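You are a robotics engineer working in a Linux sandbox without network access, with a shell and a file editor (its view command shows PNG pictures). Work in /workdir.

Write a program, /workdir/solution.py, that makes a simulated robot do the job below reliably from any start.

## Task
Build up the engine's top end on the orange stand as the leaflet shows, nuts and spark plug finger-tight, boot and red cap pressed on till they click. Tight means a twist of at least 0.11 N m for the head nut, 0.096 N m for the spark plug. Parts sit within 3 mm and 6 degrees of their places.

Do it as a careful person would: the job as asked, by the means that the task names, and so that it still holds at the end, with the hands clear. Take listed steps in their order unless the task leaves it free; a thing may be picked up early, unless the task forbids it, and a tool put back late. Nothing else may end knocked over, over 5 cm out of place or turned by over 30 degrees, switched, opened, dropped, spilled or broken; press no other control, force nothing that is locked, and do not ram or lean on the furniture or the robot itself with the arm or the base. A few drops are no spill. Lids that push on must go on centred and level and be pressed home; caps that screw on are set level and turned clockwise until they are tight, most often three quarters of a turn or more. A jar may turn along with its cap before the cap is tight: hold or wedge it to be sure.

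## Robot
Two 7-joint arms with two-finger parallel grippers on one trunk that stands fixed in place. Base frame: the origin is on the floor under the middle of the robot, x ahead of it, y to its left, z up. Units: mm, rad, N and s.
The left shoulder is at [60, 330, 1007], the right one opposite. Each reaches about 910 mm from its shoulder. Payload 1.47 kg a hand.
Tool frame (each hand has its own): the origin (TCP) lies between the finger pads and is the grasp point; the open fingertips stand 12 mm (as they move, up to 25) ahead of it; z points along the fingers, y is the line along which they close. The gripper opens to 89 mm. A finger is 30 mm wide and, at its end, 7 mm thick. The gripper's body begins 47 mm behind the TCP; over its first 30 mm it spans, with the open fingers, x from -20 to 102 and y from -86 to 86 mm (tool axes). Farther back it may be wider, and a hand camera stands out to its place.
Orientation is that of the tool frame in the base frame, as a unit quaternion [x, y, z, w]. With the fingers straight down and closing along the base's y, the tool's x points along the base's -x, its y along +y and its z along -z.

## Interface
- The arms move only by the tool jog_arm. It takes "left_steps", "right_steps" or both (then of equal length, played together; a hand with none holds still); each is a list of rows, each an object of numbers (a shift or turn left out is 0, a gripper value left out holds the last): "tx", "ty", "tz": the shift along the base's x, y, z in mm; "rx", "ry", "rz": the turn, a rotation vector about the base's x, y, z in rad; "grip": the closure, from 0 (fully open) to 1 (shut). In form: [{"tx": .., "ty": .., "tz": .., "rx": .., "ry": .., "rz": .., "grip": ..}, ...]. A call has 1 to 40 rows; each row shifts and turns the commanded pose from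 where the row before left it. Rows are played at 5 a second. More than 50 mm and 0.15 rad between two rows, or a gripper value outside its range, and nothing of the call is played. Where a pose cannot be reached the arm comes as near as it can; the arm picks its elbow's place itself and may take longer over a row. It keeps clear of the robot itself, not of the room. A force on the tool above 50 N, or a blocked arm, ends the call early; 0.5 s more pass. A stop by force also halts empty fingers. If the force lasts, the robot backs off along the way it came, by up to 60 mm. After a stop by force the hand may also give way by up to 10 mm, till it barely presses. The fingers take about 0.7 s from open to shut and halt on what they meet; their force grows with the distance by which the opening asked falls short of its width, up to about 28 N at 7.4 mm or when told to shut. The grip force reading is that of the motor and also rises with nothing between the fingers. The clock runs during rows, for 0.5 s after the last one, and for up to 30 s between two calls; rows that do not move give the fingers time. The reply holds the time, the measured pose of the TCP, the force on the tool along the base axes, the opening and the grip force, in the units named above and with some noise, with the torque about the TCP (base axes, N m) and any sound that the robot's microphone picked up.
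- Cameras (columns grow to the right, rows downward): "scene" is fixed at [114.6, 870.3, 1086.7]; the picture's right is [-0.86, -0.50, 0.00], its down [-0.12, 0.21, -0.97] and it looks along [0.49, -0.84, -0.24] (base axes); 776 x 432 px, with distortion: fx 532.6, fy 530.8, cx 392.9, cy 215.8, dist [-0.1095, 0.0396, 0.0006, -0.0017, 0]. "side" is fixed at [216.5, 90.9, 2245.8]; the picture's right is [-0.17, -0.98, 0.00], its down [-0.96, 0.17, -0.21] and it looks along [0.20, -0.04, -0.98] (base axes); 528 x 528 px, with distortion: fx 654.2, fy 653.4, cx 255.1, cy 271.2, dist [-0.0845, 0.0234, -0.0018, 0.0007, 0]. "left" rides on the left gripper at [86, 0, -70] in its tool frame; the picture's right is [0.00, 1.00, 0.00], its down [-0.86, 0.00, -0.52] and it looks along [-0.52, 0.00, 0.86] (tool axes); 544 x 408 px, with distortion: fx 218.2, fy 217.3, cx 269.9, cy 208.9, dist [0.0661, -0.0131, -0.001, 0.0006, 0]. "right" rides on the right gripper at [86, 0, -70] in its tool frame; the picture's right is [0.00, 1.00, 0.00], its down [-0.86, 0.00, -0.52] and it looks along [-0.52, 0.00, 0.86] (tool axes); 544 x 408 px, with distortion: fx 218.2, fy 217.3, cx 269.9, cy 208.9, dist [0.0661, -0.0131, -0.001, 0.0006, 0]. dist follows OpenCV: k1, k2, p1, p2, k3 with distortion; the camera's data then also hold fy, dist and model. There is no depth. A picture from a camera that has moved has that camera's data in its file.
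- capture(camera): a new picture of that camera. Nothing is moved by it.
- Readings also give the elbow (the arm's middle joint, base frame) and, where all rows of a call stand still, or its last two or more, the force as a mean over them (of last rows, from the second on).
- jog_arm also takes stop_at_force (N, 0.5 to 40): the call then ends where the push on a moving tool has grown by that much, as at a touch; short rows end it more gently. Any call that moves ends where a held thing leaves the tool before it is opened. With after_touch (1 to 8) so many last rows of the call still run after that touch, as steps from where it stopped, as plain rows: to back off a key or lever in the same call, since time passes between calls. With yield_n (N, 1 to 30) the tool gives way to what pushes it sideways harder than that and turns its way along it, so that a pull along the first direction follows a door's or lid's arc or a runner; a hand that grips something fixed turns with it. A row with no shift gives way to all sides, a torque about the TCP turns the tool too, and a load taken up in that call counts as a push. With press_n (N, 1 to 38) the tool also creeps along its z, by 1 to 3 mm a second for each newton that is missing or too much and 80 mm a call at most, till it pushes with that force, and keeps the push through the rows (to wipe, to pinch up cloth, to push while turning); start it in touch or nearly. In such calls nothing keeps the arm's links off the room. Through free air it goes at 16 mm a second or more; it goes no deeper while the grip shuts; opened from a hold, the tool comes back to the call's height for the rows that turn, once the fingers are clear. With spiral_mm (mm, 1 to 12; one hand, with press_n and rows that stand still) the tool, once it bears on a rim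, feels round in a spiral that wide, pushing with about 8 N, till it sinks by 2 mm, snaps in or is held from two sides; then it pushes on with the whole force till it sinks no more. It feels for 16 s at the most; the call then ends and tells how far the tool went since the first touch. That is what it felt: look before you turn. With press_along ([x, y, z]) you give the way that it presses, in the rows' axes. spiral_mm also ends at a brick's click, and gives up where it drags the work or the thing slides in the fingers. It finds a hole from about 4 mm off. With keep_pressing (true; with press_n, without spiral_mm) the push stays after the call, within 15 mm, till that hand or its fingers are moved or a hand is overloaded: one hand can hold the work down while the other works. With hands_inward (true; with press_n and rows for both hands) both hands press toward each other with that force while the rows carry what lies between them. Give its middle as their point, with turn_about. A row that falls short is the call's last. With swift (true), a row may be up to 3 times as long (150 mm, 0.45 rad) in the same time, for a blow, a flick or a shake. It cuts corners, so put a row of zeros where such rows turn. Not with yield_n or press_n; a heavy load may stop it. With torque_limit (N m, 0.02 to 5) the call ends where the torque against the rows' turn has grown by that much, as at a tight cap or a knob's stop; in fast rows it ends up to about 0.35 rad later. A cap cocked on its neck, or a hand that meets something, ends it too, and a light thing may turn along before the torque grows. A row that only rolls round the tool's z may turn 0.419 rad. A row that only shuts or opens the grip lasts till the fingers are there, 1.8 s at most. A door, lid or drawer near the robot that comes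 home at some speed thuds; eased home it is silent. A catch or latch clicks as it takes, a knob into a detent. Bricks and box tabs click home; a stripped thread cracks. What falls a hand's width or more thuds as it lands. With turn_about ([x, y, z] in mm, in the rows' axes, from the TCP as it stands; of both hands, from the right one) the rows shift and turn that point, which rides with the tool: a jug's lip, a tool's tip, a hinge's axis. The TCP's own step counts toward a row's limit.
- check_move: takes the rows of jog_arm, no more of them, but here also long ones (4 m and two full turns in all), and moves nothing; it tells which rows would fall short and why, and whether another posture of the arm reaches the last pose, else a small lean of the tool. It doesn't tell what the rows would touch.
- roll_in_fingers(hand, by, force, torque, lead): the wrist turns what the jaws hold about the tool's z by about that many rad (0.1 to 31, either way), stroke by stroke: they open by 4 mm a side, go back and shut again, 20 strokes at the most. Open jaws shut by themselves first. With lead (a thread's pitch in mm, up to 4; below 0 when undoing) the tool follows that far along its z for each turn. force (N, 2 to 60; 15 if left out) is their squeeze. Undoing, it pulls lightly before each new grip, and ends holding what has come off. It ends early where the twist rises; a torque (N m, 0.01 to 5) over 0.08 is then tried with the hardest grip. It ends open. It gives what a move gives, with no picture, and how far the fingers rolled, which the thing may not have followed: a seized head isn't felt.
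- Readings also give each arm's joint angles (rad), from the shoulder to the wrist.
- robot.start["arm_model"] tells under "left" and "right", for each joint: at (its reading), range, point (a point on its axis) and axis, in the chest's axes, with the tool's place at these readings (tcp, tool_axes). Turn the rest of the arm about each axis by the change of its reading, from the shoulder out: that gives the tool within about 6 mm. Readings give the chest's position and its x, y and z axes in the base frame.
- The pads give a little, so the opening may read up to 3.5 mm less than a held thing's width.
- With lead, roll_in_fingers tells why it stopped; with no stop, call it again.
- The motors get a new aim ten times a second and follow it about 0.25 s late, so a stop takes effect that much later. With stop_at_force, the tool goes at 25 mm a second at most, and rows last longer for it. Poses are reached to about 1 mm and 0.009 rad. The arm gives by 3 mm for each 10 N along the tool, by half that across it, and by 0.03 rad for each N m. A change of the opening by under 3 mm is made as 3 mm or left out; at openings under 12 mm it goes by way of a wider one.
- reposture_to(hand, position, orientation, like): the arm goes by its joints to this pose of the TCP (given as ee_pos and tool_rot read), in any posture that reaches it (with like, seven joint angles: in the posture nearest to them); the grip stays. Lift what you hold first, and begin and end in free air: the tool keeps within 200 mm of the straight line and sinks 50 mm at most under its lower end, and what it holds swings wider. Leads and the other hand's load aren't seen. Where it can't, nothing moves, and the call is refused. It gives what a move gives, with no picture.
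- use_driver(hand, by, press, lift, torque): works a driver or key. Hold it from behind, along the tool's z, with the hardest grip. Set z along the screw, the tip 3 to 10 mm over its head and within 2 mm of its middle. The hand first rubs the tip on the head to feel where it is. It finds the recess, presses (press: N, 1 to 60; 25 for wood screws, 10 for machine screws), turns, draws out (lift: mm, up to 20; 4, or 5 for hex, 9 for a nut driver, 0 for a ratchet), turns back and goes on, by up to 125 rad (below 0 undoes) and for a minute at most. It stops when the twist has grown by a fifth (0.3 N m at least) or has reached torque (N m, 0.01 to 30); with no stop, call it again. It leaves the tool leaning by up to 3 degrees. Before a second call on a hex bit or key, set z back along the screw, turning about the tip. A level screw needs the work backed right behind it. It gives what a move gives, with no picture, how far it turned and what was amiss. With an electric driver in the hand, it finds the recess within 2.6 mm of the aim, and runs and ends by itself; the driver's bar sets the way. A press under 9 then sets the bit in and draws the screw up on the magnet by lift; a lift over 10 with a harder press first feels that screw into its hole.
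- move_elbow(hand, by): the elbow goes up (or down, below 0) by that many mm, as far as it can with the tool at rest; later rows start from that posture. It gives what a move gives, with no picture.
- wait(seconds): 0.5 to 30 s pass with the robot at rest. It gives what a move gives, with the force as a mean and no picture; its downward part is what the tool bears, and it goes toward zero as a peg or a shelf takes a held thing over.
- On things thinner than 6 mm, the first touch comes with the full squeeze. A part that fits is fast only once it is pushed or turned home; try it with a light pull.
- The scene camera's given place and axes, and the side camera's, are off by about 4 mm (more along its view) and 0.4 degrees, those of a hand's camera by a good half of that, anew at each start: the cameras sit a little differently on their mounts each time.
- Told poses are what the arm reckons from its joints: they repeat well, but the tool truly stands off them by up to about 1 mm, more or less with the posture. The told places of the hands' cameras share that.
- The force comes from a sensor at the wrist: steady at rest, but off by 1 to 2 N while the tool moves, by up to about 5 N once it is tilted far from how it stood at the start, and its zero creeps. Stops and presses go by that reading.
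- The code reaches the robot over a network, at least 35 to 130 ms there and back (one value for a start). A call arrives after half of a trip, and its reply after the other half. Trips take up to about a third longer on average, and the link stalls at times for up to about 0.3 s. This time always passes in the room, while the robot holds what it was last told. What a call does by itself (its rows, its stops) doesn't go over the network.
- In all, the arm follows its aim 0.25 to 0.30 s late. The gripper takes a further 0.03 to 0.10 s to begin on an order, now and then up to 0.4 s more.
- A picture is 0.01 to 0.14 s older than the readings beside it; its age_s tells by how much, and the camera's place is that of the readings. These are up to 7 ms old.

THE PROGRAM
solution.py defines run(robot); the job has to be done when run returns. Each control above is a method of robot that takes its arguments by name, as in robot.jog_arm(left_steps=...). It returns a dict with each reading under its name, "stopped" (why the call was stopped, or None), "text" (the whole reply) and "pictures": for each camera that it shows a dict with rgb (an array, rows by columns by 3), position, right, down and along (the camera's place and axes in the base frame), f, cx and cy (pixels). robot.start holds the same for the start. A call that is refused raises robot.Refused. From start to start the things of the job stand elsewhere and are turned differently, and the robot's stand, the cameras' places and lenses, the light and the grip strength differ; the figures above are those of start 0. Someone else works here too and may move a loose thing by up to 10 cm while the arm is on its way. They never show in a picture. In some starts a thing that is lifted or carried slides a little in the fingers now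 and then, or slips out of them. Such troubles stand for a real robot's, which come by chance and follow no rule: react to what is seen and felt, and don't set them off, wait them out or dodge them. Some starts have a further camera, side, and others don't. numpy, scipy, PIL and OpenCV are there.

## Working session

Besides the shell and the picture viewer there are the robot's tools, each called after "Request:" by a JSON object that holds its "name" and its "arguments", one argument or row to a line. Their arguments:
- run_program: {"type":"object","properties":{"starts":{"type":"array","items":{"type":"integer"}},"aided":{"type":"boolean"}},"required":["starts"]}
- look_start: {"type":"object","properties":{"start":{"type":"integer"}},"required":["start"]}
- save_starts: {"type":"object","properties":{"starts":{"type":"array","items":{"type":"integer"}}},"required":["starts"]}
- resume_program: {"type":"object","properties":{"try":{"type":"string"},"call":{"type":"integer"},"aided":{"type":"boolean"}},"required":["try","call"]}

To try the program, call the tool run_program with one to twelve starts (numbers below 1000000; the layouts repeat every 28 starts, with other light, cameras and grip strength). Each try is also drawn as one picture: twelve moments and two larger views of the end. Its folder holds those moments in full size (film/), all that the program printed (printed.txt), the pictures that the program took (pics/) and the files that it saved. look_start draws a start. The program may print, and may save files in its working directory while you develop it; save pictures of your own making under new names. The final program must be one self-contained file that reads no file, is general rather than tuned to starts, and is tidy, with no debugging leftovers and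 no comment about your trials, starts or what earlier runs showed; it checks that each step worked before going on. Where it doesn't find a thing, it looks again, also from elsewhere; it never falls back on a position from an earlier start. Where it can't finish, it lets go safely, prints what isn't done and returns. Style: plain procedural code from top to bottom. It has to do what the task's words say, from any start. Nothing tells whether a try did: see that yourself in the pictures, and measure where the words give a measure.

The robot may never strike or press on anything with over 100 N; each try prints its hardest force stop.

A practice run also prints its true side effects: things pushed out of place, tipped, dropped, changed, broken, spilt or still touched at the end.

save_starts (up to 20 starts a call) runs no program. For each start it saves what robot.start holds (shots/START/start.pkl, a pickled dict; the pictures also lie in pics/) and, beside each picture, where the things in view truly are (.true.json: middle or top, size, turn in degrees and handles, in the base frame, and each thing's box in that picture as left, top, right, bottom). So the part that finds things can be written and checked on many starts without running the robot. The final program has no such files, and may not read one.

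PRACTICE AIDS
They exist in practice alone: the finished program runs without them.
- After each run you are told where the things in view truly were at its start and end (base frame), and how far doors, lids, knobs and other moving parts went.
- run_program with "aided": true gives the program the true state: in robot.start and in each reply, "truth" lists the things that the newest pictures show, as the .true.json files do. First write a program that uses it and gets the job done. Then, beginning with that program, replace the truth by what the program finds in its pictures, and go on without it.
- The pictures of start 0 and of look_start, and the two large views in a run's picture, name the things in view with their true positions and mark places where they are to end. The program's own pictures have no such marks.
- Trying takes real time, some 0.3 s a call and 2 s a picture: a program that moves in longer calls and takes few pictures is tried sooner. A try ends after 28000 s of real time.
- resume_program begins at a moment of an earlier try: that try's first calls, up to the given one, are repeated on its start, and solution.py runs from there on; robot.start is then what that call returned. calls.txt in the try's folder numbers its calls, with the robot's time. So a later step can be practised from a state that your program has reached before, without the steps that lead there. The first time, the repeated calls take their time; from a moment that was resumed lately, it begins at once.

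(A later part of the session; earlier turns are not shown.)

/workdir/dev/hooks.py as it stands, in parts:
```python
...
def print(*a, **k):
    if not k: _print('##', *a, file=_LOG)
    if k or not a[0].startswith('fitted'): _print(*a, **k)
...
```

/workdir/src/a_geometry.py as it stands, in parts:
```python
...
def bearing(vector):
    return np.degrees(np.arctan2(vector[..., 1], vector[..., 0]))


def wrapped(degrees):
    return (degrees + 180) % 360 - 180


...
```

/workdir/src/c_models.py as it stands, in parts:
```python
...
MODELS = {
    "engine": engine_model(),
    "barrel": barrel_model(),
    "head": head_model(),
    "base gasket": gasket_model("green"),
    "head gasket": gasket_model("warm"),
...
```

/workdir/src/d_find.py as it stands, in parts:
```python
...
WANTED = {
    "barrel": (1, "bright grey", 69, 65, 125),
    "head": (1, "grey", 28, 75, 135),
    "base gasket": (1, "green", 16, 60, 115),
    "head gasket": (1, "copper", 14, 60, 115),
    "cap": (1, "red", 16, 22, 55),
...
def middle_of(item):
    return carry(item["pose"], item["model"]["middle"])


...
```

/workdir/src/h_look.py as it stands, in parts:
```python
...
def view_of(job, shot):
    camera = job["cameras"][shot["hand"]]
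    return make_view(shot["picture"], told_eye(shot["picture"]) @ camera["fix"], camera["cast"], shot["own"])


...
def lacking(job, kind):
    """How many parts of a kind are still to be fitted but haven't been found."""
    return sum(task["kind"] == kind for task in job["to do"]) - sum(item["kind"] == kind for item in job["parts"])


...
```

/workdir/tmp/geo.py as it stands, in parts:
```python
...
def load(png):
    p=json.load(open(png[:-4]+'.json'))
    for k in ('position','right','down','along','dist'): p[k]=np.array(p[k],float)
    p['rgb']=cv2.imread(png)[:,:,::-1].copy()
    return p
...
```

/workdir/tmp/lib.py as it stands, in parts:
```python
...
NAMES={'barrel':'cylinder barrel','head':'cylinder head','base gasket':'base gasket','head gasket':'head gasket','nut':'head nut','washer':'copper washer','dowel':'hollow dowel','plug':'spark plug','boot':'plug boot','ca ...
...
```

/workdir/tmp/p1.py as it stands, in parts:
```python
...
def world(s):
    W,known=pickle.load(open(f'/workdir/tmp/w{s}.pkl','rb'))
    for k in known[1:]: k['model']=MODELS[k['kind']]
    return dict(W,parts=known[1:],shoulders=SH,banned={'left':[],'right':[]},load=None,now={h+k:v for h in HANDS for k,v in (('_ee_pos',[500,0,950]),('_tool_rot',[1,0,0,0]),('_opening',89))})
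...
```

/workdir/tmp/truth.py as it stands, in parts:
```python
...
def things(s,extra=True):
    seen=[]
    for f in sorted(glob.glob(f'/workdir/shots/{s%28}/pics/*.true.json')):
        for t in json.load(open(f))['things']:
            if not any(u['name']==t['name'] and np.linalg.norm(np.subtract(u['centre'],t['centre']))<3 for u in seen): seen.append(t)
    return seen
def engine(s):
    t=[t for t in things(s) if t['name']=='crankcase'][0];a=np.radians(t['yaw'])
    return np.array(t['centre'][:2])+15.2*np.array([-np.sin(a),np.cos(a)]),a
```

Request:
{"name": "run_program", "arguments": {
  "starts": [12],
  "aided": true
}}

```text
start 12: the program ran to its end; ended at 41 s after 37 calls; force stops 0; side effects: none; picture: runs/014_start12/film.png
truly, at the start (base frame, mm): crankcase middle [642.0, 32.0, 823.0], turned -89.0 degrees; base gasket middle [615.0, 375.0, 758.0], turned -178.0 degrees; cylinder barrel middle [627.0, 179.0, 779.0], turned -1.0 degrees; hollow dowel middle [513.0, 169.0, 757.0], turned 59.0 degrees; hollow dowel middle [565.0, 136.0, 748.0], turned 42.0 degrees; hollow dowel middle [589.0, 303.0, 757.0], turned -104.0 degrees; hollow dowel middle [543.0, 402.0, 757.0], turned 129.0 degrees; head gasket middle [712.0, -301.0, 756.0], turned -29.0 degrees; cylinder head middle [662.0, -162.0, 762.0], turned -90.0 degrees; copper washer middle [555.0, -132.0, 758.0], turned -90.0 degrees; copper washer middle [555.0, -192.0, 758.0], turned -90.0 degrees; copper washer middle [555.0, -252.0, 758.0], turned -90.0 degrees; copper washer middle [555.0, -312.0, 758.0], turned -90.0 degrees; head nut middle [435.0, -74.0, 751.0], turned -157.0 degrees; head nut middle [496.0, -377.0, 755.0], turned 102.0 degrees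; head nut middle [574.0, -402.0, 746.0], turned 112.0 degrees
truly, at the end (base frame, mm): crankcase middle [642.0, 32.0, 823.0], turned -89.0 degrees; base gasket middle [615.0, 375.0, 758.0], turned -178.0 degrees; cylinder barrel middle [627.0, 179.0, 779.0], turned -1.0 degrees; hollow dowel middle [513.0, 169.0, 757.0], turned 59.0 degrees; hollow dowel middle [565.0, 136.0, 748.0], turned 42.0 degrees; hollow dowel middle [589.0, 303.0, 757.0], turned -104.0 degrees; hollow dowel middle [543.0, 402.0, 757.0], turned 129.0 degrees; head gasket middle [712.0, -301.0, 756.0], turned -29.0 degrees; cylinder head middle [662.0, -162.0, 762.0], turned -90.0 degrees; copper washer middle [555.0, -132.0, 758.0], turned -90.0 degrees; copper washer middle [555.0, -192.0, 758.0], turned -90.0 degrees; copper washer middle [555.0, -252.0, 758.0], turned -90.0 degrees; copper washer middle [555.0, -312.0, 758.0], turned -90.0 degrees; head nut middle [435.0, -74.0, 751.0], turned -157.0 degrees; head nut middle [496.0, -377.0, 755.0], turned 102.0 degrees; head nut middle [574.0, -402.0, 746.0], turned 112.0 degrees
stopped: survey only
not done: cap, dowel, dowel, base gasket, barrel, dowel, dowel, head gasket, head, washer, washer, washer, washer, nut, nut, nut, nut, plug, boot
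```

```bash
cd /workdir; cat runs/014_start12/log.txt | cut -c1-200
```

```text
  .6 r j27 [ 390.  -399.8 1026.4] ln0 tw12 F [0.3, 0.1, 0.0] Mz 0.0 op 88.8 J [-0.3  1.3  0. ] 
  .12 l j26 [ 563.3   97.2 1026.8] ln31 tw13 F [-0.3, -0.2, 0.1] Mz 0.01 op 88.8 J [-0.2  0.5  0.4] 
  look 1 ['find_stand']
  .14 l j7 [639.8  41.  955.5] ln31 tw14 F [-0.2, -0.3, 0.2] Mz 0.01 op 88.8 J [-0.4  0.5  0.6] 
  look 2 ['sweep']
  .17 l j9 [643.1 205.6 901.2] ln31 tw6 F [-0.3, -0.2, 0.1] Mz 0.01 op 88.8 J [-0.3  0.2  0.4] 
  look 3 ['sweep']
  .20 l j9 [643.3 399.4 901.1] ln31 tw-4 F [-0.3, -0.1, 0.1] Mz -0.01 op 88.8 J [-0.   0.2 -0.1] 
  look 4 ['sweep']
  .22 l j9 [433.7 398.7 900.2] ln31 tw-5 F [-0.1, -0.1, 0.2] Mz -0.02 op 88.8 J [ 0.5  0.2 -0.5] 
  look 5 ['sweep']
  .25 l j9 [433.4 207.9 902. ] ln31 tw9 F [-0.1, -0.2, 0.0] Mz -0.01 op 88.8 J [ 0.5  0.2 -0.1] 
  look 6 ['sweep']
  .27 l j8 [455.   42.8 936.3] ln31 tw19 F [-0.3, -0.2, 0.1] Mz 0.0 op 88.8 J [0.3 0.3 0.2] 
  look 7 ['sweep']
  .30 l j13 [ 390.1  400.1 1027.1] ln0 tw-12 F [0.0, -0.3, 0.0] Mz -0.02 op 88.8 J [ 0.1  1.3 -0.3] 
  .34 r j13 [ 643.3 -143.1  900.8] ln31 tw-9 F [-0.1, 0.0, 0.1] Mz -0.04 op 88.8 J [-0.   0.2  0.2] 
  look 8 ['sweep']
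  .36 r j9 [ 643.5 -338.4  901.1] ln31 tw0 F [0.2, -0.1, -0.1] Mz -0.01 op 88.8 J [ 0.3  0.2 -0.2] 
  look 9 ['sweep']
  .39 r j9 [ 433.3 -337.1  900.1] ln31 tw1 F [0.3, 0.1, -0.1] Mz -0.04 op 88.8 J [-0.4  0.2  0.3] 
  look 10 ['sweep']
  .41 r j9 [ 434.5 -145.   901.9] ln31 tw-14 F [0.0, -0.1, 0.0] Mz -0.03 op 88.8 J [-0.4  0.2  0.6] 
  look 11 ['sweep']
  search {}
 SURVEY [658.3  32.4 741.4] az-88.8 tilt0.0 41.2
    barrel 0.77 [621.9 178.9 779.6] az-1.3 tilt0.9
    head 0.79 [ 661.7 -160.4  761.3] az90.0 tilt0.3
    base gasket 0.87 [616.4 375.6 757.8] az2.2 tilt9.3
    head gasket 0.71 [ 712.2 -299.7  754. ] az62.3 tilt12.1
    cap 0.92 [458.9 158.3 756. ] az-1.8 tilt4.1
    boot 0.87 [482.6 312.3 758.3] az-1.5 tilt90.0
    nut 0.84 [ 495.7 -375.8  754.7] az10.1 tilt93.0
    nut 0.73 [ 574.9 -400.8  746.1] az-157.9 tilt90.2
    nut 0.71 [ 508.4 -210.6  755.5] az-29.4 tilt89.9
    nut 0.69 [435.8 -73.8 751.3] az110.4 tilt122.5
    plug 0.60 [442.  379.5 757.3] az105.3 tilt92.1
    washer 0.81 [ 554.9 -250.8  757.4] az-0.0 tilt1.0
    washer 0.79 [ 555.1 -190.7  757.6] az-0.0 tilt1.2
    washer 0.77 [ 555.3 -311.   756.7] az-0.0 tilt0.6
    washer 0.75 [ 555.  -130.8  758.1] az0.0 tilt0.4
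    dowel 0.70 [566.2 135.9 748.8] az0.0 tilt0.0
    dowel 0.61 [514.  168.7 756.9] az0.0 tilt0.1
    dowel 0.61 [590.7 303.1 757.5] az0.0 tilt0.1
    dowel 0.57 [544.1 402.3 757. ] az0.0 tilt0.0
## stopped: survey only
## not done: cap, dowel, dowel, base gasket, barrel, dowel, dowel, head gasket, head, washer, washer, washer, washer, nut, nut, nut, nut, plug, boot
```

Request:
{"name": "run_program", "arguments": {
  "starts": [0,1,2,3,4,5,6,7,8,9,10,11]
}}

```text
start 0: the program ran to its end; ended at 45 s after 37 calls; force stops 0; side effects: none; picture: runs/015_start0/film.png
truly, at the start (base frame, mm): crankcase middle [663.0, -11.0, 823.0], turned -84.0 degrees; base gasket middle [715.0, 317.0, 758.0], turned -90.0 degrees; cylinder barrel middle [712.0, 166.0, 779.0], turned -90.0 degrees; hollow dowel middle [787.0, 122.0, 757.0], turned -152.0 degrees; hollow dowel middle [490.0, 400.0, 748.0], turned 176.0 degrees; hollow dowel middle [542.0, 400.0, 748.0], turned 127.0 degrees; hollow dowel middle [515.0, 86.0, 748.0], turned 27.0 degrees; head gasket middle [759.0, -412.0, 752.0], turned -36.0 degrees; cylinder head middle [709.0, -203.0, 762.0], turned -87.0 degrees; copper washer middle [600.0, -180.0, 758.0], turned -87.0 degrees; copper washer middle [604.0, -239.0, 758.0], turned -87.0 degrees; copper washer middle [607.0, -299.0, 758.0], turned -87.0 degrees; copper washer middle [611.0, -359.0, 758.0], turned -87.0 degrees; head nut middle [489.0, -161.0, 755.0], turned 118.0 degrees; head nut middle [653.0, -388.0, 755.0], turned 55.0 degrees; head nut middle [502.0, -272.0, 755.0], turned 45.0 degrees
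truly, at the end (base frame, mm): crankcase middle [663.0, -11.0, 823.0], turned -84.0 degrees; base gasket middle [715.0, 317.0, 758.0], turned -90.0 degrees; cylinder barrel middle [712.0, 166.0, 779.0], turned -90.0 degrees; hollow dowel middle [787.0, 122.0, 757.0], turned -152.0 degrees; hollow dowel middle [490.0, 400.0, 748.0], turned 176.0 degrees; hollow dowel middle [542.0, 400.0, 748.0], turned 127.0 degrees; hollow dowel middle [515.0, 86.0, 748.0], turned 27.0 degrees; head gasket middle [759.0, -412.0, 752.0], turned -36.0 degrees; cylinder head middle [709.0, -203.0, 762.0], turned -87.0 degrees; copper washer middle [600.0, -180.0, 758.0], turned -87.0 degrees; copper washer middle [604.0, -239.0, 758.0], turned -87.0 degrees; copper washer middle [607.0, -299.0, 758.0], turned -87.0 degrees; copper washer middle [611.0, -359.0, 758.0], turned -87.0 degrees; head nut middle [489.0, -161.0, 755.0], turned 118.0 degrees; head nut middle [653.0, -388.0, 755.0], turned 55.0 degrees; head nut middle [502.0, -272.0, 755.0], turned 45.0 degrees
stopped: survey only
not done: cap, dowel, dowel, base gasket, barrel, dowel, dowel, head gasket, head, washer, washer, washer, washer, nut, nut, nut, nut, plug, boot

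start 1: the program ran to its end; ended at 42 s after 37 calls; force stops 0; side effects: none; picture: runs/015_start1/film.png
truly, at the start (base frame, mm): crankcase middle [722.0, 20.0, 823.0], turned -93.0 degrees; base gasket middle [740.0, 363.0, 757.0], turned -16.0 degrees; cylinder barrel middle [762.0, 216.0, 779.0], turned -90.0 degrees; hollow dowel middle [666.0, 451.0, 748.0], turned -157.0 degrees; hollow dowel middle [617.0, 270.0, 757.0], turned 41.0 degrees; hollow dowel middle [543.0, 190.0, 757.0], turned -106.0 degrees; hollow dowel middle [608.0, 87.0, 748.0], turned 27.0 degrees; head gasket middle [773.0, -363.0, 754.0], turned -42.0 degrees; cylinder head middle [746.0, -193.0, 762.0], turned 102.0 degrees; copper washer middle [663.0, -132.0, 758.0], turned -91.0 degrees; copper washer middle [662.0, -192.0, 758.0], turned -91.0 degrees; copper washer middle [662.0, -252.0, 758.0], turned -91.0 degrees; copper washer middle [661.0, -312.0, 758.0], turned -91.0 degrees; head nut middle [533.0, 15.0, 746.0], turned 96.0 degrees; head nut middle [574.0, -162.0, 755.0], turned -141.0 degrees; head nut middle [657.0, -422.0, 746.0], turned 11.0 degrees
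truly, at the end (base frame, mm): crankcase middle [722.0, 20.0, 823.0], turned -93.0 degrees; base gasket middle [740.0, 363.0, 757.0], turned -16.0 degrees; cylinder barrel middle [762.0, 216.0, 779.0], turned -90.0 degrees; hollow dowel middle [666.0, 451.0, 748.0], turned -157.0 degrees; hollow dowel middle [617.0, 270.0, 757.0], turned 41.0 degrees; hollow dowel middle [543.0, 190.0, 757.0], turned -106.0 degrees; hollow dowel middle [608.0, 87.0, 748.0], turned 27.0 degrees; head gasket middle [773.0, -363.0, 754.0], turned -42.0 degrees; cylinder head middle [746.0, -193.0, 762.0], turned 102.0 degrees; copper washer middle [663.0, -132.0, 758.0], turned -91.0 degrees; copper washer middle [662.0, -192.0, 758.0], turned -91.0 degrees; copper washer middle [662.0, -252.0, 758.0], turned -91.0 degrees; copper washer middle [661.0, -312.0, 758.0], turned -91.0 degrees; head nut middle [533.0, 15.0, 746.0], turned 96.0 degrees; head nut middle [574.0, -162.0, 755.0], turned -141.0 degrees; head nut middle [657.0, -422.0, 746.0], turned 11.0 degrees
stopped: survey only
not done: cap, dowel, dowel, base gasket, barrel, dowel, dowel, head gasket, head, washer, washer, washer, washer, nut, nut, nut, nut, plug, boot

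start 2: the program ran to its end; ended at 41 s after 37 calls; force stops 0; side effects: none; picture: runs/015_start2/film.png
truly, at the start (base frame, mm): crankcase middle [672.0, 81.0, 823.0], turned -79.0 degrees; base gasket middle [665.0, 417.0, 758.0], turned -90.0 degrees; cylinder barrel middle [632.0, 254.0, 779.0], turned -5.0 degrees; hollow dowel middle [515.0, 489.0, 757.0], turned 26.0 degrees; hollow dowel middle [482.0, 489.0, 757.0], turned -50.0 degrees; hollow dowel middle [496.0, 245.0, 757.0], turned 155.0 degrees; hollow dowel middle [456.0, 237.0, 757.0], turned 16.0 degrees; head gasket middle [626.0, -314.0, 754.0], turned 85.0 degrees; cylinder head middle [639.0, -115.0, 762.0], turned -90.0 degrees; copper washer middle [532.0, -84.0, 758.0], turned -90.0 degrees; copper washer middle [532.0, -144.0, 758.0], turned -90.0 degrees; copper washer middle [531.0, -204.0, 758.0], turned -90.0 degrees; copper washer middle [531.0, -264.0, 758.0], turned -90.0 degrees; head nut middle [445.0, 110.0, 746.0], turned -177.0 degrees; head nut middle [466.0, -328.0, 755.0], turned -88.0 degrees; head nut middle [492.0, -257.0, 755.0], turned 36.0 degrees
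truly, at the end (base frame, mm): crankcase middle [672.0, 81.0, 823.0], turned -79.0 degrees; base gasket middle [665.0, 417.0, 758.0], turned -90.0 degrees; cylinder barrel middle [632.0, 254.0, 779.0], turned -5.0 degrees; hollow dowel middle [515.0, 489.0, 757.0], turned 26.0 degrees; hollow dowel middle [482.0, 489.0, 757.0], turned -50.0 degrees; hollow dowel middle [496.0, 245.0, 757.0], turned 155.0 degrees; hollow dowel middle [456.0, 237.0, 757.0], turned 16.0 degrees; head gasket middle [626.0, -314.0, 754.0], turned 85.0 degrees; cylinder head middle [639.0, -115.0, 762.0], turned -90.0 degrees; copper washer middle [532.0, -84.0, 758.0], turned -90.0 degrees; copper washer middle [532.0, -144.0, 758.0], turned -90.0 degrees; copper washer middle [531.0, -204.0, 758.0], turned -90.0 degrees; copper washer middle [531.0, -264.0, 758.0], turned -90.0 degrees; head nut middle [445.0, 110.0, 746.0], turned -177.0 degrees; head nut middle [466.0, -328.0, 755.0], turned -88.0 degrees; head nut middle [492.0, -257.0, 755.0], turned 36.0 degrees
stopped: survey only
not done: cap, dowel, dowel, base gasket, barrel, dowel, dowel, head gasket, head, washer, washer, washer, washer, nut, nut, nut, nut, plug, boot

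start 3: the program ran to its end; ended at 42 s after 37 calls; force stops 0; side effects: none; picture: runs/015_start3/film.png
truly, at the start (base frame, mm): crankcase middle [707.0, 79.0, 823.0], turned 169.0 degrees; base gasket middle [592.0, 500.0, 748.0], turned 78.0 degrees; cylinder barrel middle [712.0, 266.0, 779.0], turned -90.0 degrees; hollow dowel middle [481.0, 399.0, 748.0], turned 171.0 degrees; hollow dowel middle [545.0, 261.0, 757.0], turned 16.0 degrees; hollow dowel middle [645.0, 380.0, 757.0], turned 127.0 degrees; hollow dowel middle [531.0, 206.0, 757.0], turned 41.0 degrees; head gasket middle [736.0, -333.0, 751.0], turned 21.0 degrees; cylinder head middle [712.0, -112.0, 762.0], turned -90.0 degrees; copper washer middle [605.0, -82.0, 758.0], turned -90.0 degrees; copper washer middle [605.0, -142.0, 758.0], turned -90.0 degrees; copper washer middle [605.0, -202.0, 758.0], turned -90.0 degrees; copper washer middle [605.0, -262.0, 758.0], turned -90.0 degrees; head nut middle [544.0, 46.0, 746.0], turned -56.0 degrees; head nut middle [515.0, -122.0, 755.0], turned 2.0 degrees; head nut middle [569.0, -285.0, 755.0], turned -74.0 degrees
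truly, at the end (base frame, mm): crankcase middle [707.0, 79.0, 823.0], turned 169.0 degrees; base gasket middle [592.0, 500.0, 748.0], turned 78.0 degrees; cylinder barrel middle [712.0, 266.0, 779.0], turned -90.0 degrees; hollow dowel middle [481.0, 399.0, 748.0], turned 171.0 degrees; hollow dowel middle [545.0, 261.0, 757.0], turned 16.0 degrees; hollow dowel middle [645.0, 380.0, 757.0], turned 127.0 degrees; hollow dowel middle [531.0, 206.0, 757.0], turned 41.0 degrees; head gasket middle [736.0, -333.0, 751.0], turned 21.0 degrees; cylinder head middle [712.0, -112.0, 762.0], turned -90.0 degrees; copper washer middle [605.0, -82.0, 758.0], turned -90.0 degrees; copper washer middle [605.0, -142.0, 758.0], turned -90.0 degrees; copper washer middle [605.0, -202.0, 758.0], turned -90.0 degrees; copper washer middle [605.0, -262.0, 758.0], turned -90.0 degrees; head nut middle [544.0, 46.0, 746.0], turned -56.0 degrees; head nut middle [515.0, -122.0, 755.0], turned 2.0 degrees; head nut middle [569.0, -285.0, 755.0], turned -74.0 degrees
stopped: survey only
not done: cap, dowel, dowel, base gasket, barrel, dowel, dowel, head gasket, head, washer, washer, washer, washer, nut, nut, nut, nut, plug, boot

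start 4: the program ran to its end; ended at 41 s after 37 calls; force stops 0; side effects: none; picture: runs/015_start4/film.png
truly, at the start (base frame, mm): crankcase middle [563.0, 126.0, 823.0], turned -180.0 degrees; base gasket middle [615.0, 467.0, 758.0], turned -90.0 degrees; cylinder barrel middle [646.0, 285.0, 779.0], turned -154.0 degrees; hollow dowel middle [553.0, 467.0, 757.0], turned -98.0 degrees; hollow dowel middle [492.0, 549.0, 748.0], turned 116.0 degrees; hollow dowel middle [521.0, 296.0, 757.0], turned -128.0 degrees; hollow dowel middle [460.0, 298.0, 757.0], turned -177.0 degrees; head gasket middle [655.0, -192.0, 753.0], turned -115.0 degrees; cylinder head middle [593.0, -73.0, 762.0], turned -90.0 degrees; copper washer middle [486.0, -42.0, 758.0], turned -90.0 degrees; copper washer middle [486.0, -102.0, 758.0], turned -90.0 degrees; copper washer middle [486.0, -162.0, 758.0], turned -90.0 degrees; copper washer middle [485.0, -222.0, 758.0], turned -90.0 degrees; head nut middle [416.0, 44.0, 746.0], turned -54.0 degrees; head nut middle [470.0, -269.0, 755.0], turned 33.0 degrees; head nut middle [423.0, -119.0, 755.0], turned -86.0 degrees
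truly, at the end (base frame, mm): crankcase middle [563.0, 126.0, 823.0], turned -180.0 degrees; base gasket middle [615.0, 467.0, 758.0], turned -90.0 degrees; cylinder barrel middle [646.0, 285.0, 779.0], turned -154.0 degrees; hollow dowel middle [553.0, 467.0, 757.0], turned -98.0 degrees; hollow dowel middle [492.0, 549.0, 748.0], turned 116.0 degrees; hollow dowel middle [521.0, 296.0, 757.0], turned -128.0 degrees; hollow dowel middle [460.0, 298.0, 757.0], turned -177.0 degrees; head gasket middle [655.0, -192.0, 753.0], turned -115.0 degrees; cylinder head middle [593.0, -73.0, 762.0], turned -90.0 degrees; copper washer middle [486.0, -42.0, 758.0], turned -90.0 degrees; copper washer middle [486.0, -102.0, 758.0], turned -90.0 degrees; copper washer middle [486.0, -162.0, 758.0], turned -90.0 degrees; copper washer middle [485.0, -222.0, 758.0], turned -90.0 degrees; head nut middle [416.0, 44.0, 746.0], turned -54.0 degrees; head nut middle [470.0, -269.0, 755.0], turned 33.0 degrees; head nut middle [423.0, -119.0, 755.0], turned -86.0 degrees
stopped: survey only
not done: cap, dowel, dowel, base gasket, barrel, dowel, dowel, head gasket, head, washer, washer, washer, washer, nut, nut, nut, nut, plug, boot

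start 5: the program ran to its end; ended at 42 s after 37 calls; force stops 0; side effects: none; picture: runs/015_start5/film.png
truly, at the start (base frame, mm): crankcase middle [700.0, 93.0, 823.0], turned 94.0 degrees; base gasket middle [815.0, 417.0, 758.0], turned -90.0 degrees; cylinder barrel middle [690.0, 507.0, 777.0], turned 164.0 degrees; hollow dowel middle [775.0, 341.0, 757.0], turned -163.0 degrees; hollow dowel middle [608.0, 351.0, 757.0], turned 180.0 degrees; hollow dowel middle [629.0, 208.0, 757.0], turned 122.0 degrees; hollow dowel middle [728.0, 418.0, 757.0], turned -139.0 degrees; head gasket middle [784.0, -337.0, 750.0], turned 70.0 degrees; cylinder head middle [812.0, -112.0, 762.0], turned -90.0 degrees; copper washer middle [705.0, -82.0, 758.0], turned -90.0 degrees; copper washer middle [705.0, -142.0, 758.0], turned -90.0 degrees; copper washer middle [705.0, -202.0, 758.0], turned -90.0 degrees; copper washer middle [705.0, -262.0, 758.0], turned -90.0 degrees; head nut middle [761.0, -25.0, 753.0], turned 3.0 degrees; head nut middle [581.0, -215.0, 746.0], turned -178.0 degrees; head nut middle [665.0, -317.0, 755.0], turned -131.0 degrees
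truly, at the end (base frame, mm): crankcase middle [700.0, 93.0, 823.0], turned 94.0 degrees; base gasket middle [815.0, 417.0, 758.0], turned -90.0 degrees; cylinder barrel middle [690.0, 507.0, 777.0], turned 164.0 degrees; hollow dowel middle [775.0, 341.0, 757.0], turned -163.0 degrees; hollow dowel middle [608.0, 351.0, 757.0], turned 180.0 degrees; hollow dowel middle [629.0, 208.0, 757.0], turned 122.0 degrees; hollow dowel middle [728.0, 418.0, 757.0], turned -139.0 degrees; head gasket middle [784.0, -337.0, 750.0], turned 70.0 degrees; cylinder head middle [812.0, -112.0, 762.0], turned -90.0 degrees; copper washer middle [705.0, -82.0, 758.0], turned -90.0 degrees; copper washer middle [705.0, -142.0, 758.0], turned -90.0 degrees; copper washer middle [705.0, -202.0, 758.0], turned -90.0 degrees; copper washer middle [705.0, -262.0, 758.0], turned -90.0 degrees; head nut middle [761.0, -25.0, 753.0], turned 3.0 degrees; head nut middle [581.0, -215.0, 746.0], turned -178.0 degrees; head nut middle [665.0, -317.0, 755.0], turned -131.0 degrees
stopped: survey only
not done: cap, dowel, dowel, base gasket, barrel, dowel, dowel, head gasket, head, washer, washer, washer, washer, nut, nut, nut, nut, plug, boot

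start 6: the program ran to its end; ended at 41 s after 37 calls; force stops 0; side effects: none; picture: runs/015_start6/film.png
truly, at the start (base frame, mm): crankcase middle [597.0, 112.0, 823.0], turned -88.0 degrees; base gasket middle [531.0, 510.0, 755.0], turned -173.0 degrees; cylinder barrel middle [581.0, 371.0, 779.0], turned -60.0 degrees; hollow dowel middle [587.0, 254.0, 748.0], turned 85.0 degrees; hollow dowel middle [429.0, 471.0, 757.0], turned 146.0 degrees; hollow dowel middle [390.0, 523.0, 757.0], turned 0.0 degrees; hollow dowel middle [406.0, 271.0, 757.0], turned 14.0 degrees; head gasket middle [581.0, -275.0, 752.0], turned -42.0 degrees; cylinder head middle [595.0, -99.0, 762.0], turned 27.0 degrees; copper washer middle [505.0, -32.0, 758.0], turned -90.0 degrees; copper washer middle [505.0, -92.0, 758.0], turned -90.0 degrees; copper washer middle [505.0, -152.0, 758.0], turned -90.0 degrees; copper washer middle [505.0, -212.0, 758.0], turned -90.0 degrees; head nut middle [389.0, 129.0, 746.0], turned 73.0 degrees; head nut middle [378.0, -43.0, 746.0], turned -21.0 degrees; head nut middle [415.0, -257.0, 755.0], turned 107.0 degrees
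truly, at the end (base frame, mm): crankcase middle [597.0, 112.0, 823.0], turned -88.0 degrees; base gasket middle [531.0, 510.0, 755.0], turned -173.0 degrees; cylinder barrel middle [581.0, 371.0, 779.0], turned -60.0 degrees; hollow dowel middle [587.0, 254.0, 748.0], turned 85.0 degrees; hollow dowel middle [429.0, 471.0, 757.0], turned 146.0 degrees; hollow dowel middle [390.0, 523.0, 757.0], turned 0.0 degrees; hollow dowel middle [406.0, 271.0, 757.0], turned 14.0 degrees; head gasket middle [581.0, -275.0, 752.0], turned -42.0 degrees; cylinder head middle [595.0, -99.0, 762.0], turned 27.0 degrees; copper washer middle [505.0, -32.0, 758.0], turned -90.0 degrees; copper washer middle [505.0, -92.0, 758.0], turned -90.0 degrees; copper washer middle [505.0, -152.0, 758.0], turned -90.0 degrees; copper washer middle [505.0, -212.0, 758.0], turned -90.0 degrees; head nut middle [389.0, 129.0, 746.0], turned 73.0 degrees; head nut middle [378.0, -43.0, 746.0], turned -21.0 degrees; head nut middle [415.0, -257.0, 755.0], turned 107.0 degrees
stopped: survey only
not done: cap, dowel, dowel, base gasket, barrel, dowel, dowel, head gasket, head, washer, washer, washer, washer, nut, nut, nut, nut, plug, boot

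start 7: the program ran to its end; ended at 42 s after 37 calls; force stops 0; side effects: none; picture: runs/015_start7/film.png
truly, at the start (base frame, mm): crankcase middle [663.0, 127.0, 823.0], turned -88.0 degrees; base gasket middle [715.0, 467.0, 758.0], turned -90.0 degrees; cylinder barrel middle [712.0, 316.0, 779.0], turned -90.0 degrees; hollow dowel middle [544.0, 495.0, 757.0], turned 115.0 degrees; hollow dowel middle [603.0, 249.0, 757.0], turned -179.0 degrees; hollow dowel middle [482.0, 448.0, 748.0], turned -153.0 degrees; hollow dowel middle [612.0, 437.0, 757.0], turned 130.0 degrees; head gasket middle [720.0, -233.0, 758.0], turned -102.0 degrees; cylinder head middle [710.0, -48.0, 762.0], turned 81.0 degrees; copper washer middle [605.0, -32.0, 758.0], turned -90.0 degrees; copper washer middle [605.0, -92.0, 758.0], turned -90.0 degrees; copper washer middle [605.0, -152.0, 758.0], turned -90.0 degrees; copper washer middle [605.0, -212.0, 758.0], turned -90.0 degrees; head nut middle [539.0, 32.0, 746.0], turned 118.0 degrees; head nut middle [500.0, -84.0, 755.0], turned 110.0 degrees; head nut middle [800.0, -232.0, 751.0], turned 70.0 degrees
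truly, at the end (base frame, mm): crankcase middle [663.0, 127.0, 823.0], turned -88.0 degrees; base gasket middle [715.0, 467.0, 758.0], turned -90.0 degrees; cylinder barrel middle [712.0, 316.0, 779.0], turned -90.0 degrees; hollow dowel middle [544.0, 495.0, 757.0], turned 115.0 degrees; hollow dowel middle [603.0, 249.0, 757.0], turned -179.0 degrees; hollow dowel middle [482.0, 448.0, 748.0], turned -153.0 degrees; hollow dowel middle [612.0, 437.0, 757.0], turned 130.0 degrees; head gasket middle [720.0, -233.0, 758.0], turned -102.0 degrees; cylinder head middle [710.0, -48.0, 762.0], turned 81.0 degrees; copper washer middle [605.0, -32.0, 758.0], turned -90.0 degrees; copper washer middle [605.0, -92.0, 758.0], turned -90.0 degrees; copper washer middle [605.0, -152.0, 758.0], turned -90.0 degrees; copper washer middle [605.0, -212.0, 758.0], turned -90.0 degrees; head nut middle [539.0, 32.0, 746.0], turned 118.0 degrees; head nut middle [500.0, -84.0, 755.0], turned 110.0 degrees; head nut middle [800.0, -232.0, 751.0], turned 70.0 degrees
stopped: survey only
not done: cap, dowel, dowel, base gasket, barrel, dowel, dowel, head gasket, head, washer, washer, washer, washer, nut, nut, nut, nut, plug, boot

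start 8: the program ran to its end; ended at 42 s after 37 calls; force stops 0; side effects: none; picture: runs/015_start8/film.png
truly, at the start (base frame, mm): crankcase middle [581.0, 174.0, 823.0], turned -90.0 degrees; base gasket middle [615.0, 529.0, 758.0], turned -90.0 degrees; cylinder barrel middle [570.0, 410.0, 779.0], turned 86.0 degrees; hollow dowel middle [477.0, 570.0, 757.0], turned -136.0 degrees; hollow dowel middle [633.0, 285.0, 746.0], turned 180.0 degrees; hollow dowel middle [546.0, 548.0, 757.0], turned -131.0 degrees; hollow dowel middle [438.0, 582.0, 757.0], turned 15.0 degrees; head gasket middle [551.0, -209.0, 754.0], turned 149.0 degrees; cylinder head middle [615.0, -9.0, 762.0], turned -90.0 degrees; copper washer middle [508.0, 22.0, 758.0], turned -90.0 degrees; copper washer middle [508.0, -38.0, 758.0], turned -90.0 degrees; copper washer middle [508.0, -98.0, 758.0], turned -90.0 degrees; copper washer middle [508.0, -158.0, 758.0], turned -90.0 degrees; head nut middle [423.0, 115.0, 746.0], turned 76.0 degrees; head nut middle [394.0, -34.0, 755.0], turned -172.0 degrees; head nut middle [632.0, -189.0, 755.0], turned -171.0 degrees
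truly, at the end (base frame, mm): crankcase middle [581.0, 174.0, 823.0], turned -90.0 degrees; base gasket middle [615.0, 529.0, 758.0], turned -90.0 degrees; cylinder barrel middle [570.0, 410.0, 779.0], turned 86.0 degrees; hollow dowel middle [477.0, 570.0, 757.0], turned -136.0 degrees; hollow dowel middle [633.0, 285.0, 746.0], turned 180.0 degrees; hollow dowel middle [546.0, 548.0, 757.0], turned -131.0 degrees; hollow dowel middle [438.0, 582.0, 757.0], turned 15.0 degrees; head gasket middle [551.0, -209.0, 754.0], turned 149.0 degrees; cylinder head middle [615.0, -9.0, 762.0], turned -90.0 degrees; copper washer middle [508.0, 22.0, 758.0], turned -90.0 degrees; copper washer middle [508.0, -38.0, 758.0], turned -90.0 degrees; copper washer middle [508.0, -98.0, 758.0], turned -90.0 degrees; copper washer middle [508.0, -158.0, 758.0], turned -90.0 degrees; head nut middle [423.0, 115.0, 746.0], turned 76.0 degrees; head nut middle [394.0, -34.0, 755.0], turned -172.0 degrees; head nut middle [632.0, -189.0, 755.0], turned -171.0 degrees
stopped: survey only
not done: cap, dowel, dowel, base gasket, barrel, dowel, dowel, head gasket, head, washer, washer, washer, washer, nut, nut, nut, nut, plug, boot

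start 9: the program ran to its end; ended at 41 s after 37 calls; force stops 0; side effects: none; picture: runs/015_start9/film.png
truly, at the start (base frame, mm): crankcase middle [651.0, 125.0, 823.0], turned 87.0 degrees; base gasket middle [586.0, 420.0, 755.0], turned 175.0 degrees; cylinder barrel middle [641.0, 283.0, 779.0], turned -24.0 degrees; hollow dowel middle [526.0, 335.0, 757.0], turned -83.0 degrees; hollow dowel middle [450.0, 330.0, 757.0], turned 179.0 degrees; hollow dowel middle [580.0, 518.0, 757.0], turned -43.0 degrees; hollow dowel middle [553.0, 267.0, 757.0], turned 141.0 degrees; head gasket middle [646.0, -247.0, 754.0], turned 113.0 degrees; cylinder head middle [592.0, -77.0, 762.0], turned -92.0 degrees; copper washer middle [486.0, -44.0, 758.0], turned -92.0 degrees; copper washer middle [484.0, -104.0, 758.0], turned -92.0 degrees; copper washer middle [482.0, -164.0, 758.0], turned -92.0 degrees; copper washer middle [480.0, -224.0, 758.0], turned -92.0 degrees; head nut middle [425.0, 140.0, 746.0], turned 162.0 degrees; head nut middle [570.0, -177.0, 755.0], turned -100.0 degrees; head nut middle [415.0, -61.0, 755.0], turned -35.0 degrees
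truly, at the end (base frame, mm): crankcase middle [651.0, 125.0, 823.0], turned 87.0 degrees; base gasket middle [586.0, 420.0, 755.0], turned 175.0 degrees; cylinder barrel middle [641.0, 283.0, 779.0], turned -24.0 degrees; hollow dowel middle [526.0, 335.0, 757.0], turned -83.0 degrees; hollow dowel middle [450.0, 330.0, 757.0], turned 179.0 degrees; hollow dowel middle [580.0, 518.0, 757.0], turned -43.0 degrees; hollow dowel middle [553.0, 267.0, 757.0], turned 141.0 degrees; head gasket middle [646.0, -247.0, 754.0], turned 113.0 degrees; cylinder head middle [592.0, -77.0, 762.0], turned -92.0 degrees; copper washer middle [486.0, -44.0, 758.0], turned -92.0 degrees; copper washer middle [484.0, -104.0, 758.0], turned -92.0 degrees; copper washer middle [482.0, -164.0, 758.0], turned -92.0 degrees; copper washer middle [480.0, -224.0, 758.0], turned -92.0 degrees; head nut middle [425.0, 140.0, 746.0], turned 162.0 degrees; head nut middle [570.0, -177.0, 755.0], turned -100.0 degrees; head nut middle [415.0, -61.0, 755.0], turned -35.0 degrees
stopped: survey only
not done: cap, dowel, dowel, base gasket, barrel, dowel, dowel, head gasket, head, washer, washer, washer, washer, nut, nut, nut, nut, plug, boot

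start 10: the program ran to its end; ended at 91 s after 71 calls; force stops 0; side effects: none; picture: runs/015_start10/film.png
truly, at the start (base frame, mm): crankcase middle [673.0, 133.0, 823.0], turned 98.0 degrees; base gasket middle [741.0, 446.0, 755.0], turned 58.0 degrees; cylinder barrel middle [762.0, 316.0, 779.0], turned -90.0 degrees; hollow dowel middle [533.0, 288.0, 748.0], turned -161.0 degrees; hollow dowel middle [692.0, 532.0, 757.0], turned 67.0 degrees; hollow dowel middle [647.0, 525.0, 757.0], turned 16.0 degrees; hollow dowel middle [592.0, 248.0, 757.0], turned 19.0 degrees; head gasket middle [714.0, -227.0, 756.0], turned 11.0 degrees; cylinder head middle [748.0, -66.0, 762.0], turned 101.0 degrees; copper washer middle [653.0, -44.0, 758.0], turned -89.0 degrees; copper washer middle [654.0, -104.0, 758.0], turned -89.0 degrees; copper washer middle [655.0, -164.0, 758.0], turned -89.0 degrees; copper washer middle [655.0, -224.0, 758.0], turned -89.0 degrees; head nut middle [809.0, 98.0, 746.0], turned -105.0 degrees; head nut middle [563.0, -82.0, 755.0], turned -55.0 degrees; head nut middle [558.0, -165.0, 755.0], turned -119.0 degrees
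truly, at the end (base frame, mm): crankcase middle [673.0, 133.0, 823.0], turned 98.0 degrees; base gasket middle [741.0, 446.0, 755.0], turned 58.0 degrees; cylinder barrel middle [762.0, 316.0, 779.0], turned -90.0 degrees; hollow dowel middle [533.0, 288.0, 748.0], turned -161.0 degrees; hollow dowel middle [692.0, 532.0, 757.0], turned 67.0 degrees; hollow dowel middle [647.0, 525.0, 757.0], turned 16.0 degrees; hollow dowel middle [592.0, 248.0, 757.0], turned 19.0 degrees; head gasket middle [714.0, -227.0, 756.0], turned 11.0 degrees; cylinder head middle [748.0, -66.0, 762.0], turned 101.0 degrees; copper washer middle [653.0, -44.0, 758.0], turned -89.0 degrees; copper washer middle [654.0, -104.0, 758.0], turned -89.0 degrees; copper washer middle [655.0, -164.0, 758.0], turned -89.0 degrees; copper washer middle [655.0, -224.0, 758.0], turned -89.0 degrees; head nut middle [809.0, 98.0, 746.0], turned -105.0 degrees; head nut middle [563.0, -82.0, 755.0], turned -55.0 degrees; head nut middle [558.0, -165.0, 755.0], turned -119.0 degrees
stopped: survey only
not done: cap, dowel, dowel, base gasket, barrel, dowel, dowel, head gasket, head, washer, washer, washer, washer, nut, nut, nut, nut, plug, boot

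start 11: the program ran to its end; ended at 41 s after 37 calls; force stops 0; side effects: none; picture: runs/015_start11/film.png
truly, at the start (base frame, mm): crankcase middle [716.0, 75.0, 823.0], turned -97.0 degrees; base gasket middle [639.0, 421.0, 756.0], turned -174.0 degrees; cylinder barrel middle [695.0, 313.0, 779.0], turned -1.0 degrees; hollow dowel middle [494.0, 437.0, 757.0], turned -117.0 degrees; hollow dowel middle [632.0, 185.0, 748.0], turned -174.0 degrees; hollow dowel middle [688.0, 511.0, 746.0], turned 3.0 degrees; hollow dowel middle [753.0, 215.0, 757.0], turned 133.0 degrees; head gasket middle [757.0, -327.0, 751.0], turned 163.0 degrees; cylinder head middle [710.0, -122.0, 762.0], turned -143.0 degrees; copper washer middle [598.0, -82.0, 758.0], turned -89.0 degrees; copper washer middle [599.0, -142.0, 758.0], turned -89.0 degrees; copper washer middle [600.0, -202.0, 758.0], turned -89.0 degrees; copper washer middle [602.0, -262.0, 758.0], turned -89.0 degrees; head nut middle [556.0, 120.0, 746.0], turned -63.0 degrees; head nut middle [560.0, -150.0, 755.0], turned 88.0 degrees; head nut middle [515.0, -262.0, 755.0], turned -84.0 degrees
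truly, at the end (base frame, mm): crankcase middle [716.0, 75.0, 823.0], turned -97.0 degrees; base gasket middle [639.0, 421.0, 756.0], turned -174.0 degrees; cylinder barrel middle [695.0, 313.0, 779.0], turned -1.0 degrees; hollow dowel middle [494.0, 437.0, 757.0], turned -117.0 degrees; hollow dowel middle [632.0, 185.0, 748.0], turned -174.0 degrees; hollow dowel middle [688.0, 511.0, 746.0], turned 3.0 degrees; hollow dowel middle [753.0, 215.0, 757.0], turned 133.0 degrees; head gasket middle [757.0, -327.0, 751.0], turned 163.0 degrees; cylinder head middle [710.0, -122.0, 762.0], turned -143.0 degrees; copper washer middle [598.0, -82.0, 758.0], turned -89.0 degrees; copper washer middle [599.0, -142.0, 758.0], turned -89.0 degrees; copper washer middle [600.0, -202.0, 758.0], turned -89.0 degrees; copper washer middle [602.0, -262.0, 758.0], turned -89.0 degrees; head nut middle [556.0, 120.0, 746.0], turned -63.0 degrees; head nut middle [560.0, -150.0, 755.0], turned 88.0 degrees; head nut middle [515.0, -262.0, 755.0], turned -84.0 degrees
stopped: survey only
not done: cap, dowel, dowel, base gasket, barrel, dowel, dowel, head gasket, head, washer, washer, washer, washer, nut, nut, nut, nut, plug, boot
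```

```bash
cd /workdir/tmp; export OMP_NUM_THREADS=1; cat >> lib.py <<'E'
def loadlook(f):
    d=pickle.load(open(f,'rb'));d['shot']['picture']['rgb']=cv2.imdecode(d['shot']['picture']['rgb'],1);return d
def lookview(d,job=None):
    v=view_of(job or d['job'],d['shot']);v['rgb']=d['shot']['picture']['rgb'];return v
def relink(job):
    for k in job['parts']: k['model']=MODELS[k['kind']];k['views']=[]
    return job
def worldof(s):
    f=[f for f in sorted(glob.glob('/workdir/runs/0*_start*/world.pkl')) if int(f.split('start')[1].split('/')[0])%28==s][-1]
    return relink(pickle.load(open(f,'rb'))),f[:-9]
def compare(s,job):
    T=TR.things(s);e,a=TR.engine(s);p=job['engine']['pose'];L=['%d E%s a%.1f'%(s,(p[:3,3]-np.r_[e,740]).round(1),wrapped(bearing(p[:3,0])-np.degrees(a)))]
    for it in job['parts']:
        k=it['kind'];m=middle_of(it)+(it['pose'][:3,0]*6 if k=='barrel' else 0);c=[t for t in T if t['name']==NAMES.get(k,k)];t=min(c,key=lambda t:np.linalg.norm(t['centre']-m)) if c else None
        tilt=np.degrees(np.arccos(it['pose'][2,2]));x=''
        if t and np.linalg.norm(m-t['centre'])<15:
            d=m-t['centre'];da=wrapped(bearing(it['pose'][:3,2])-t['yaw']+90) if k=='nut' else wrapped(bearing(it['pose'][:3,0])-t['yaw'])
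            da={'barrel':da,'nut':da,'head':wrapped(2*da)/2}.get(k,wrapped(4*da)/4 if 'gask' in k else 0)
            if np.abs(d).max()>2.5: x+=' d%s'%d.round()
            if abs(tilt-t['tilt'])>6: x+=' t%d/%d'%(tilt,t['tilt'])
            if abs(da)>5: x+=' a%d'%da
        elif k in('dowel','washer','barrel','head','base gasket','head gasket'): x+=' FALSE%s'%m.round()
        elif k in('plug','boot','nut') and abs(tilt-90)>12: x+=' t%d'%tilt
        if x or it['score']<.4: L.append('%s %d%s'%(k,100*it['score'],x))
    L+=['%s%s'%(c['kind'],(c['model']['corners'].min(0)[:2]-e).round()) for c in job['clutter'] if c['kind']=='leaflet']+['boards %d'%len(job['boards'])]+['LACK '+k for k in WANTED if lacking(job,k)]
    print(' | '.join(L))
E
python - <<'E'
from lib import *
for s in range(13): compare(s,worldof(s)[0])
E
grep -h "search" ../runs/015_start10/log.txt; grep -c SHORT ../runs/015*/log.txt | grep -v ":0"
```

```text
0 E[0.1 0.  1.2] a-0.1 | nut 77 a176 | nut 73 a-179 | nut 70 a-179 | leaflet[ 141. -172.] | boards 2
1 E[ 0.2 -1.6  1.7] a-0.4 | boot 91 t114 | nut 82 a179 | nut 75 a178 | nut 68 d[-0. -0.  3.] | plug 35 | leaflet[ 165. -135.] | boards 2
2 E[0.7 0.5 0.2] a-0.1 | nut 70 t83/90 a178 | plug 38 | washer 38 | leaflet[ 102. -181.] | boards 2
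3 E[ 0.1 -0.1  0.8] a-0.2 | leaflet[ 161. -178.] | boards 2
4 E[-0.4 -0.1  1.4] a0.3 | leaflet[ 211. -233.] | boards 2
5 E[1.  1.4 1.3] a0.1 | dowel 39 | leaflet[299.  -7.] | boards 2
6 E[-0.9  0.7 -0.5] a0.6 | leaflet[ 155. -139.] | boards 2
7 E[0.5 0.4 0.5] a0.2 | boot 86 t74 | nut 64 t78/90 a-175 | nut 62 t78/90 | nut 53 d[-3.  1.  0.] t68/120 a-177 | leaflet[ 160. -230.] | boards 2
8 E[-0.5  1.3  1.5] a0.0 | nut 72 t71/90 | washer 81 d[-0.  1. -3.] | dowel 36 | leaflet[ 167. -243.] | boards 2
9 E[-0.3 -0.2 -0.1] a0.4 | nut 62 t80/90 a175 | washer 39 d[ 3.  4. -8.] | leaflet[ 141. -218.] | boards 2
10 E[ 0.9 -0.5  2.1] a-0.1 | nut 72 a179 | nut 53 a-178 | dowel 39 | dowel 35 | leaflet[221. -85.] | boards 2
11 E[ 0.4  0.8 -0.1] a0.4 | dowel 38 d[ -1.   8. -10.] | leaflet[ 123. -144.] | boards 2
12 E[1.2 0.1 1.4] a0.2 | nut 72 a-179 | leaflet[ 101. -118.] | boards 2
  search {'head gasket': 1}
```

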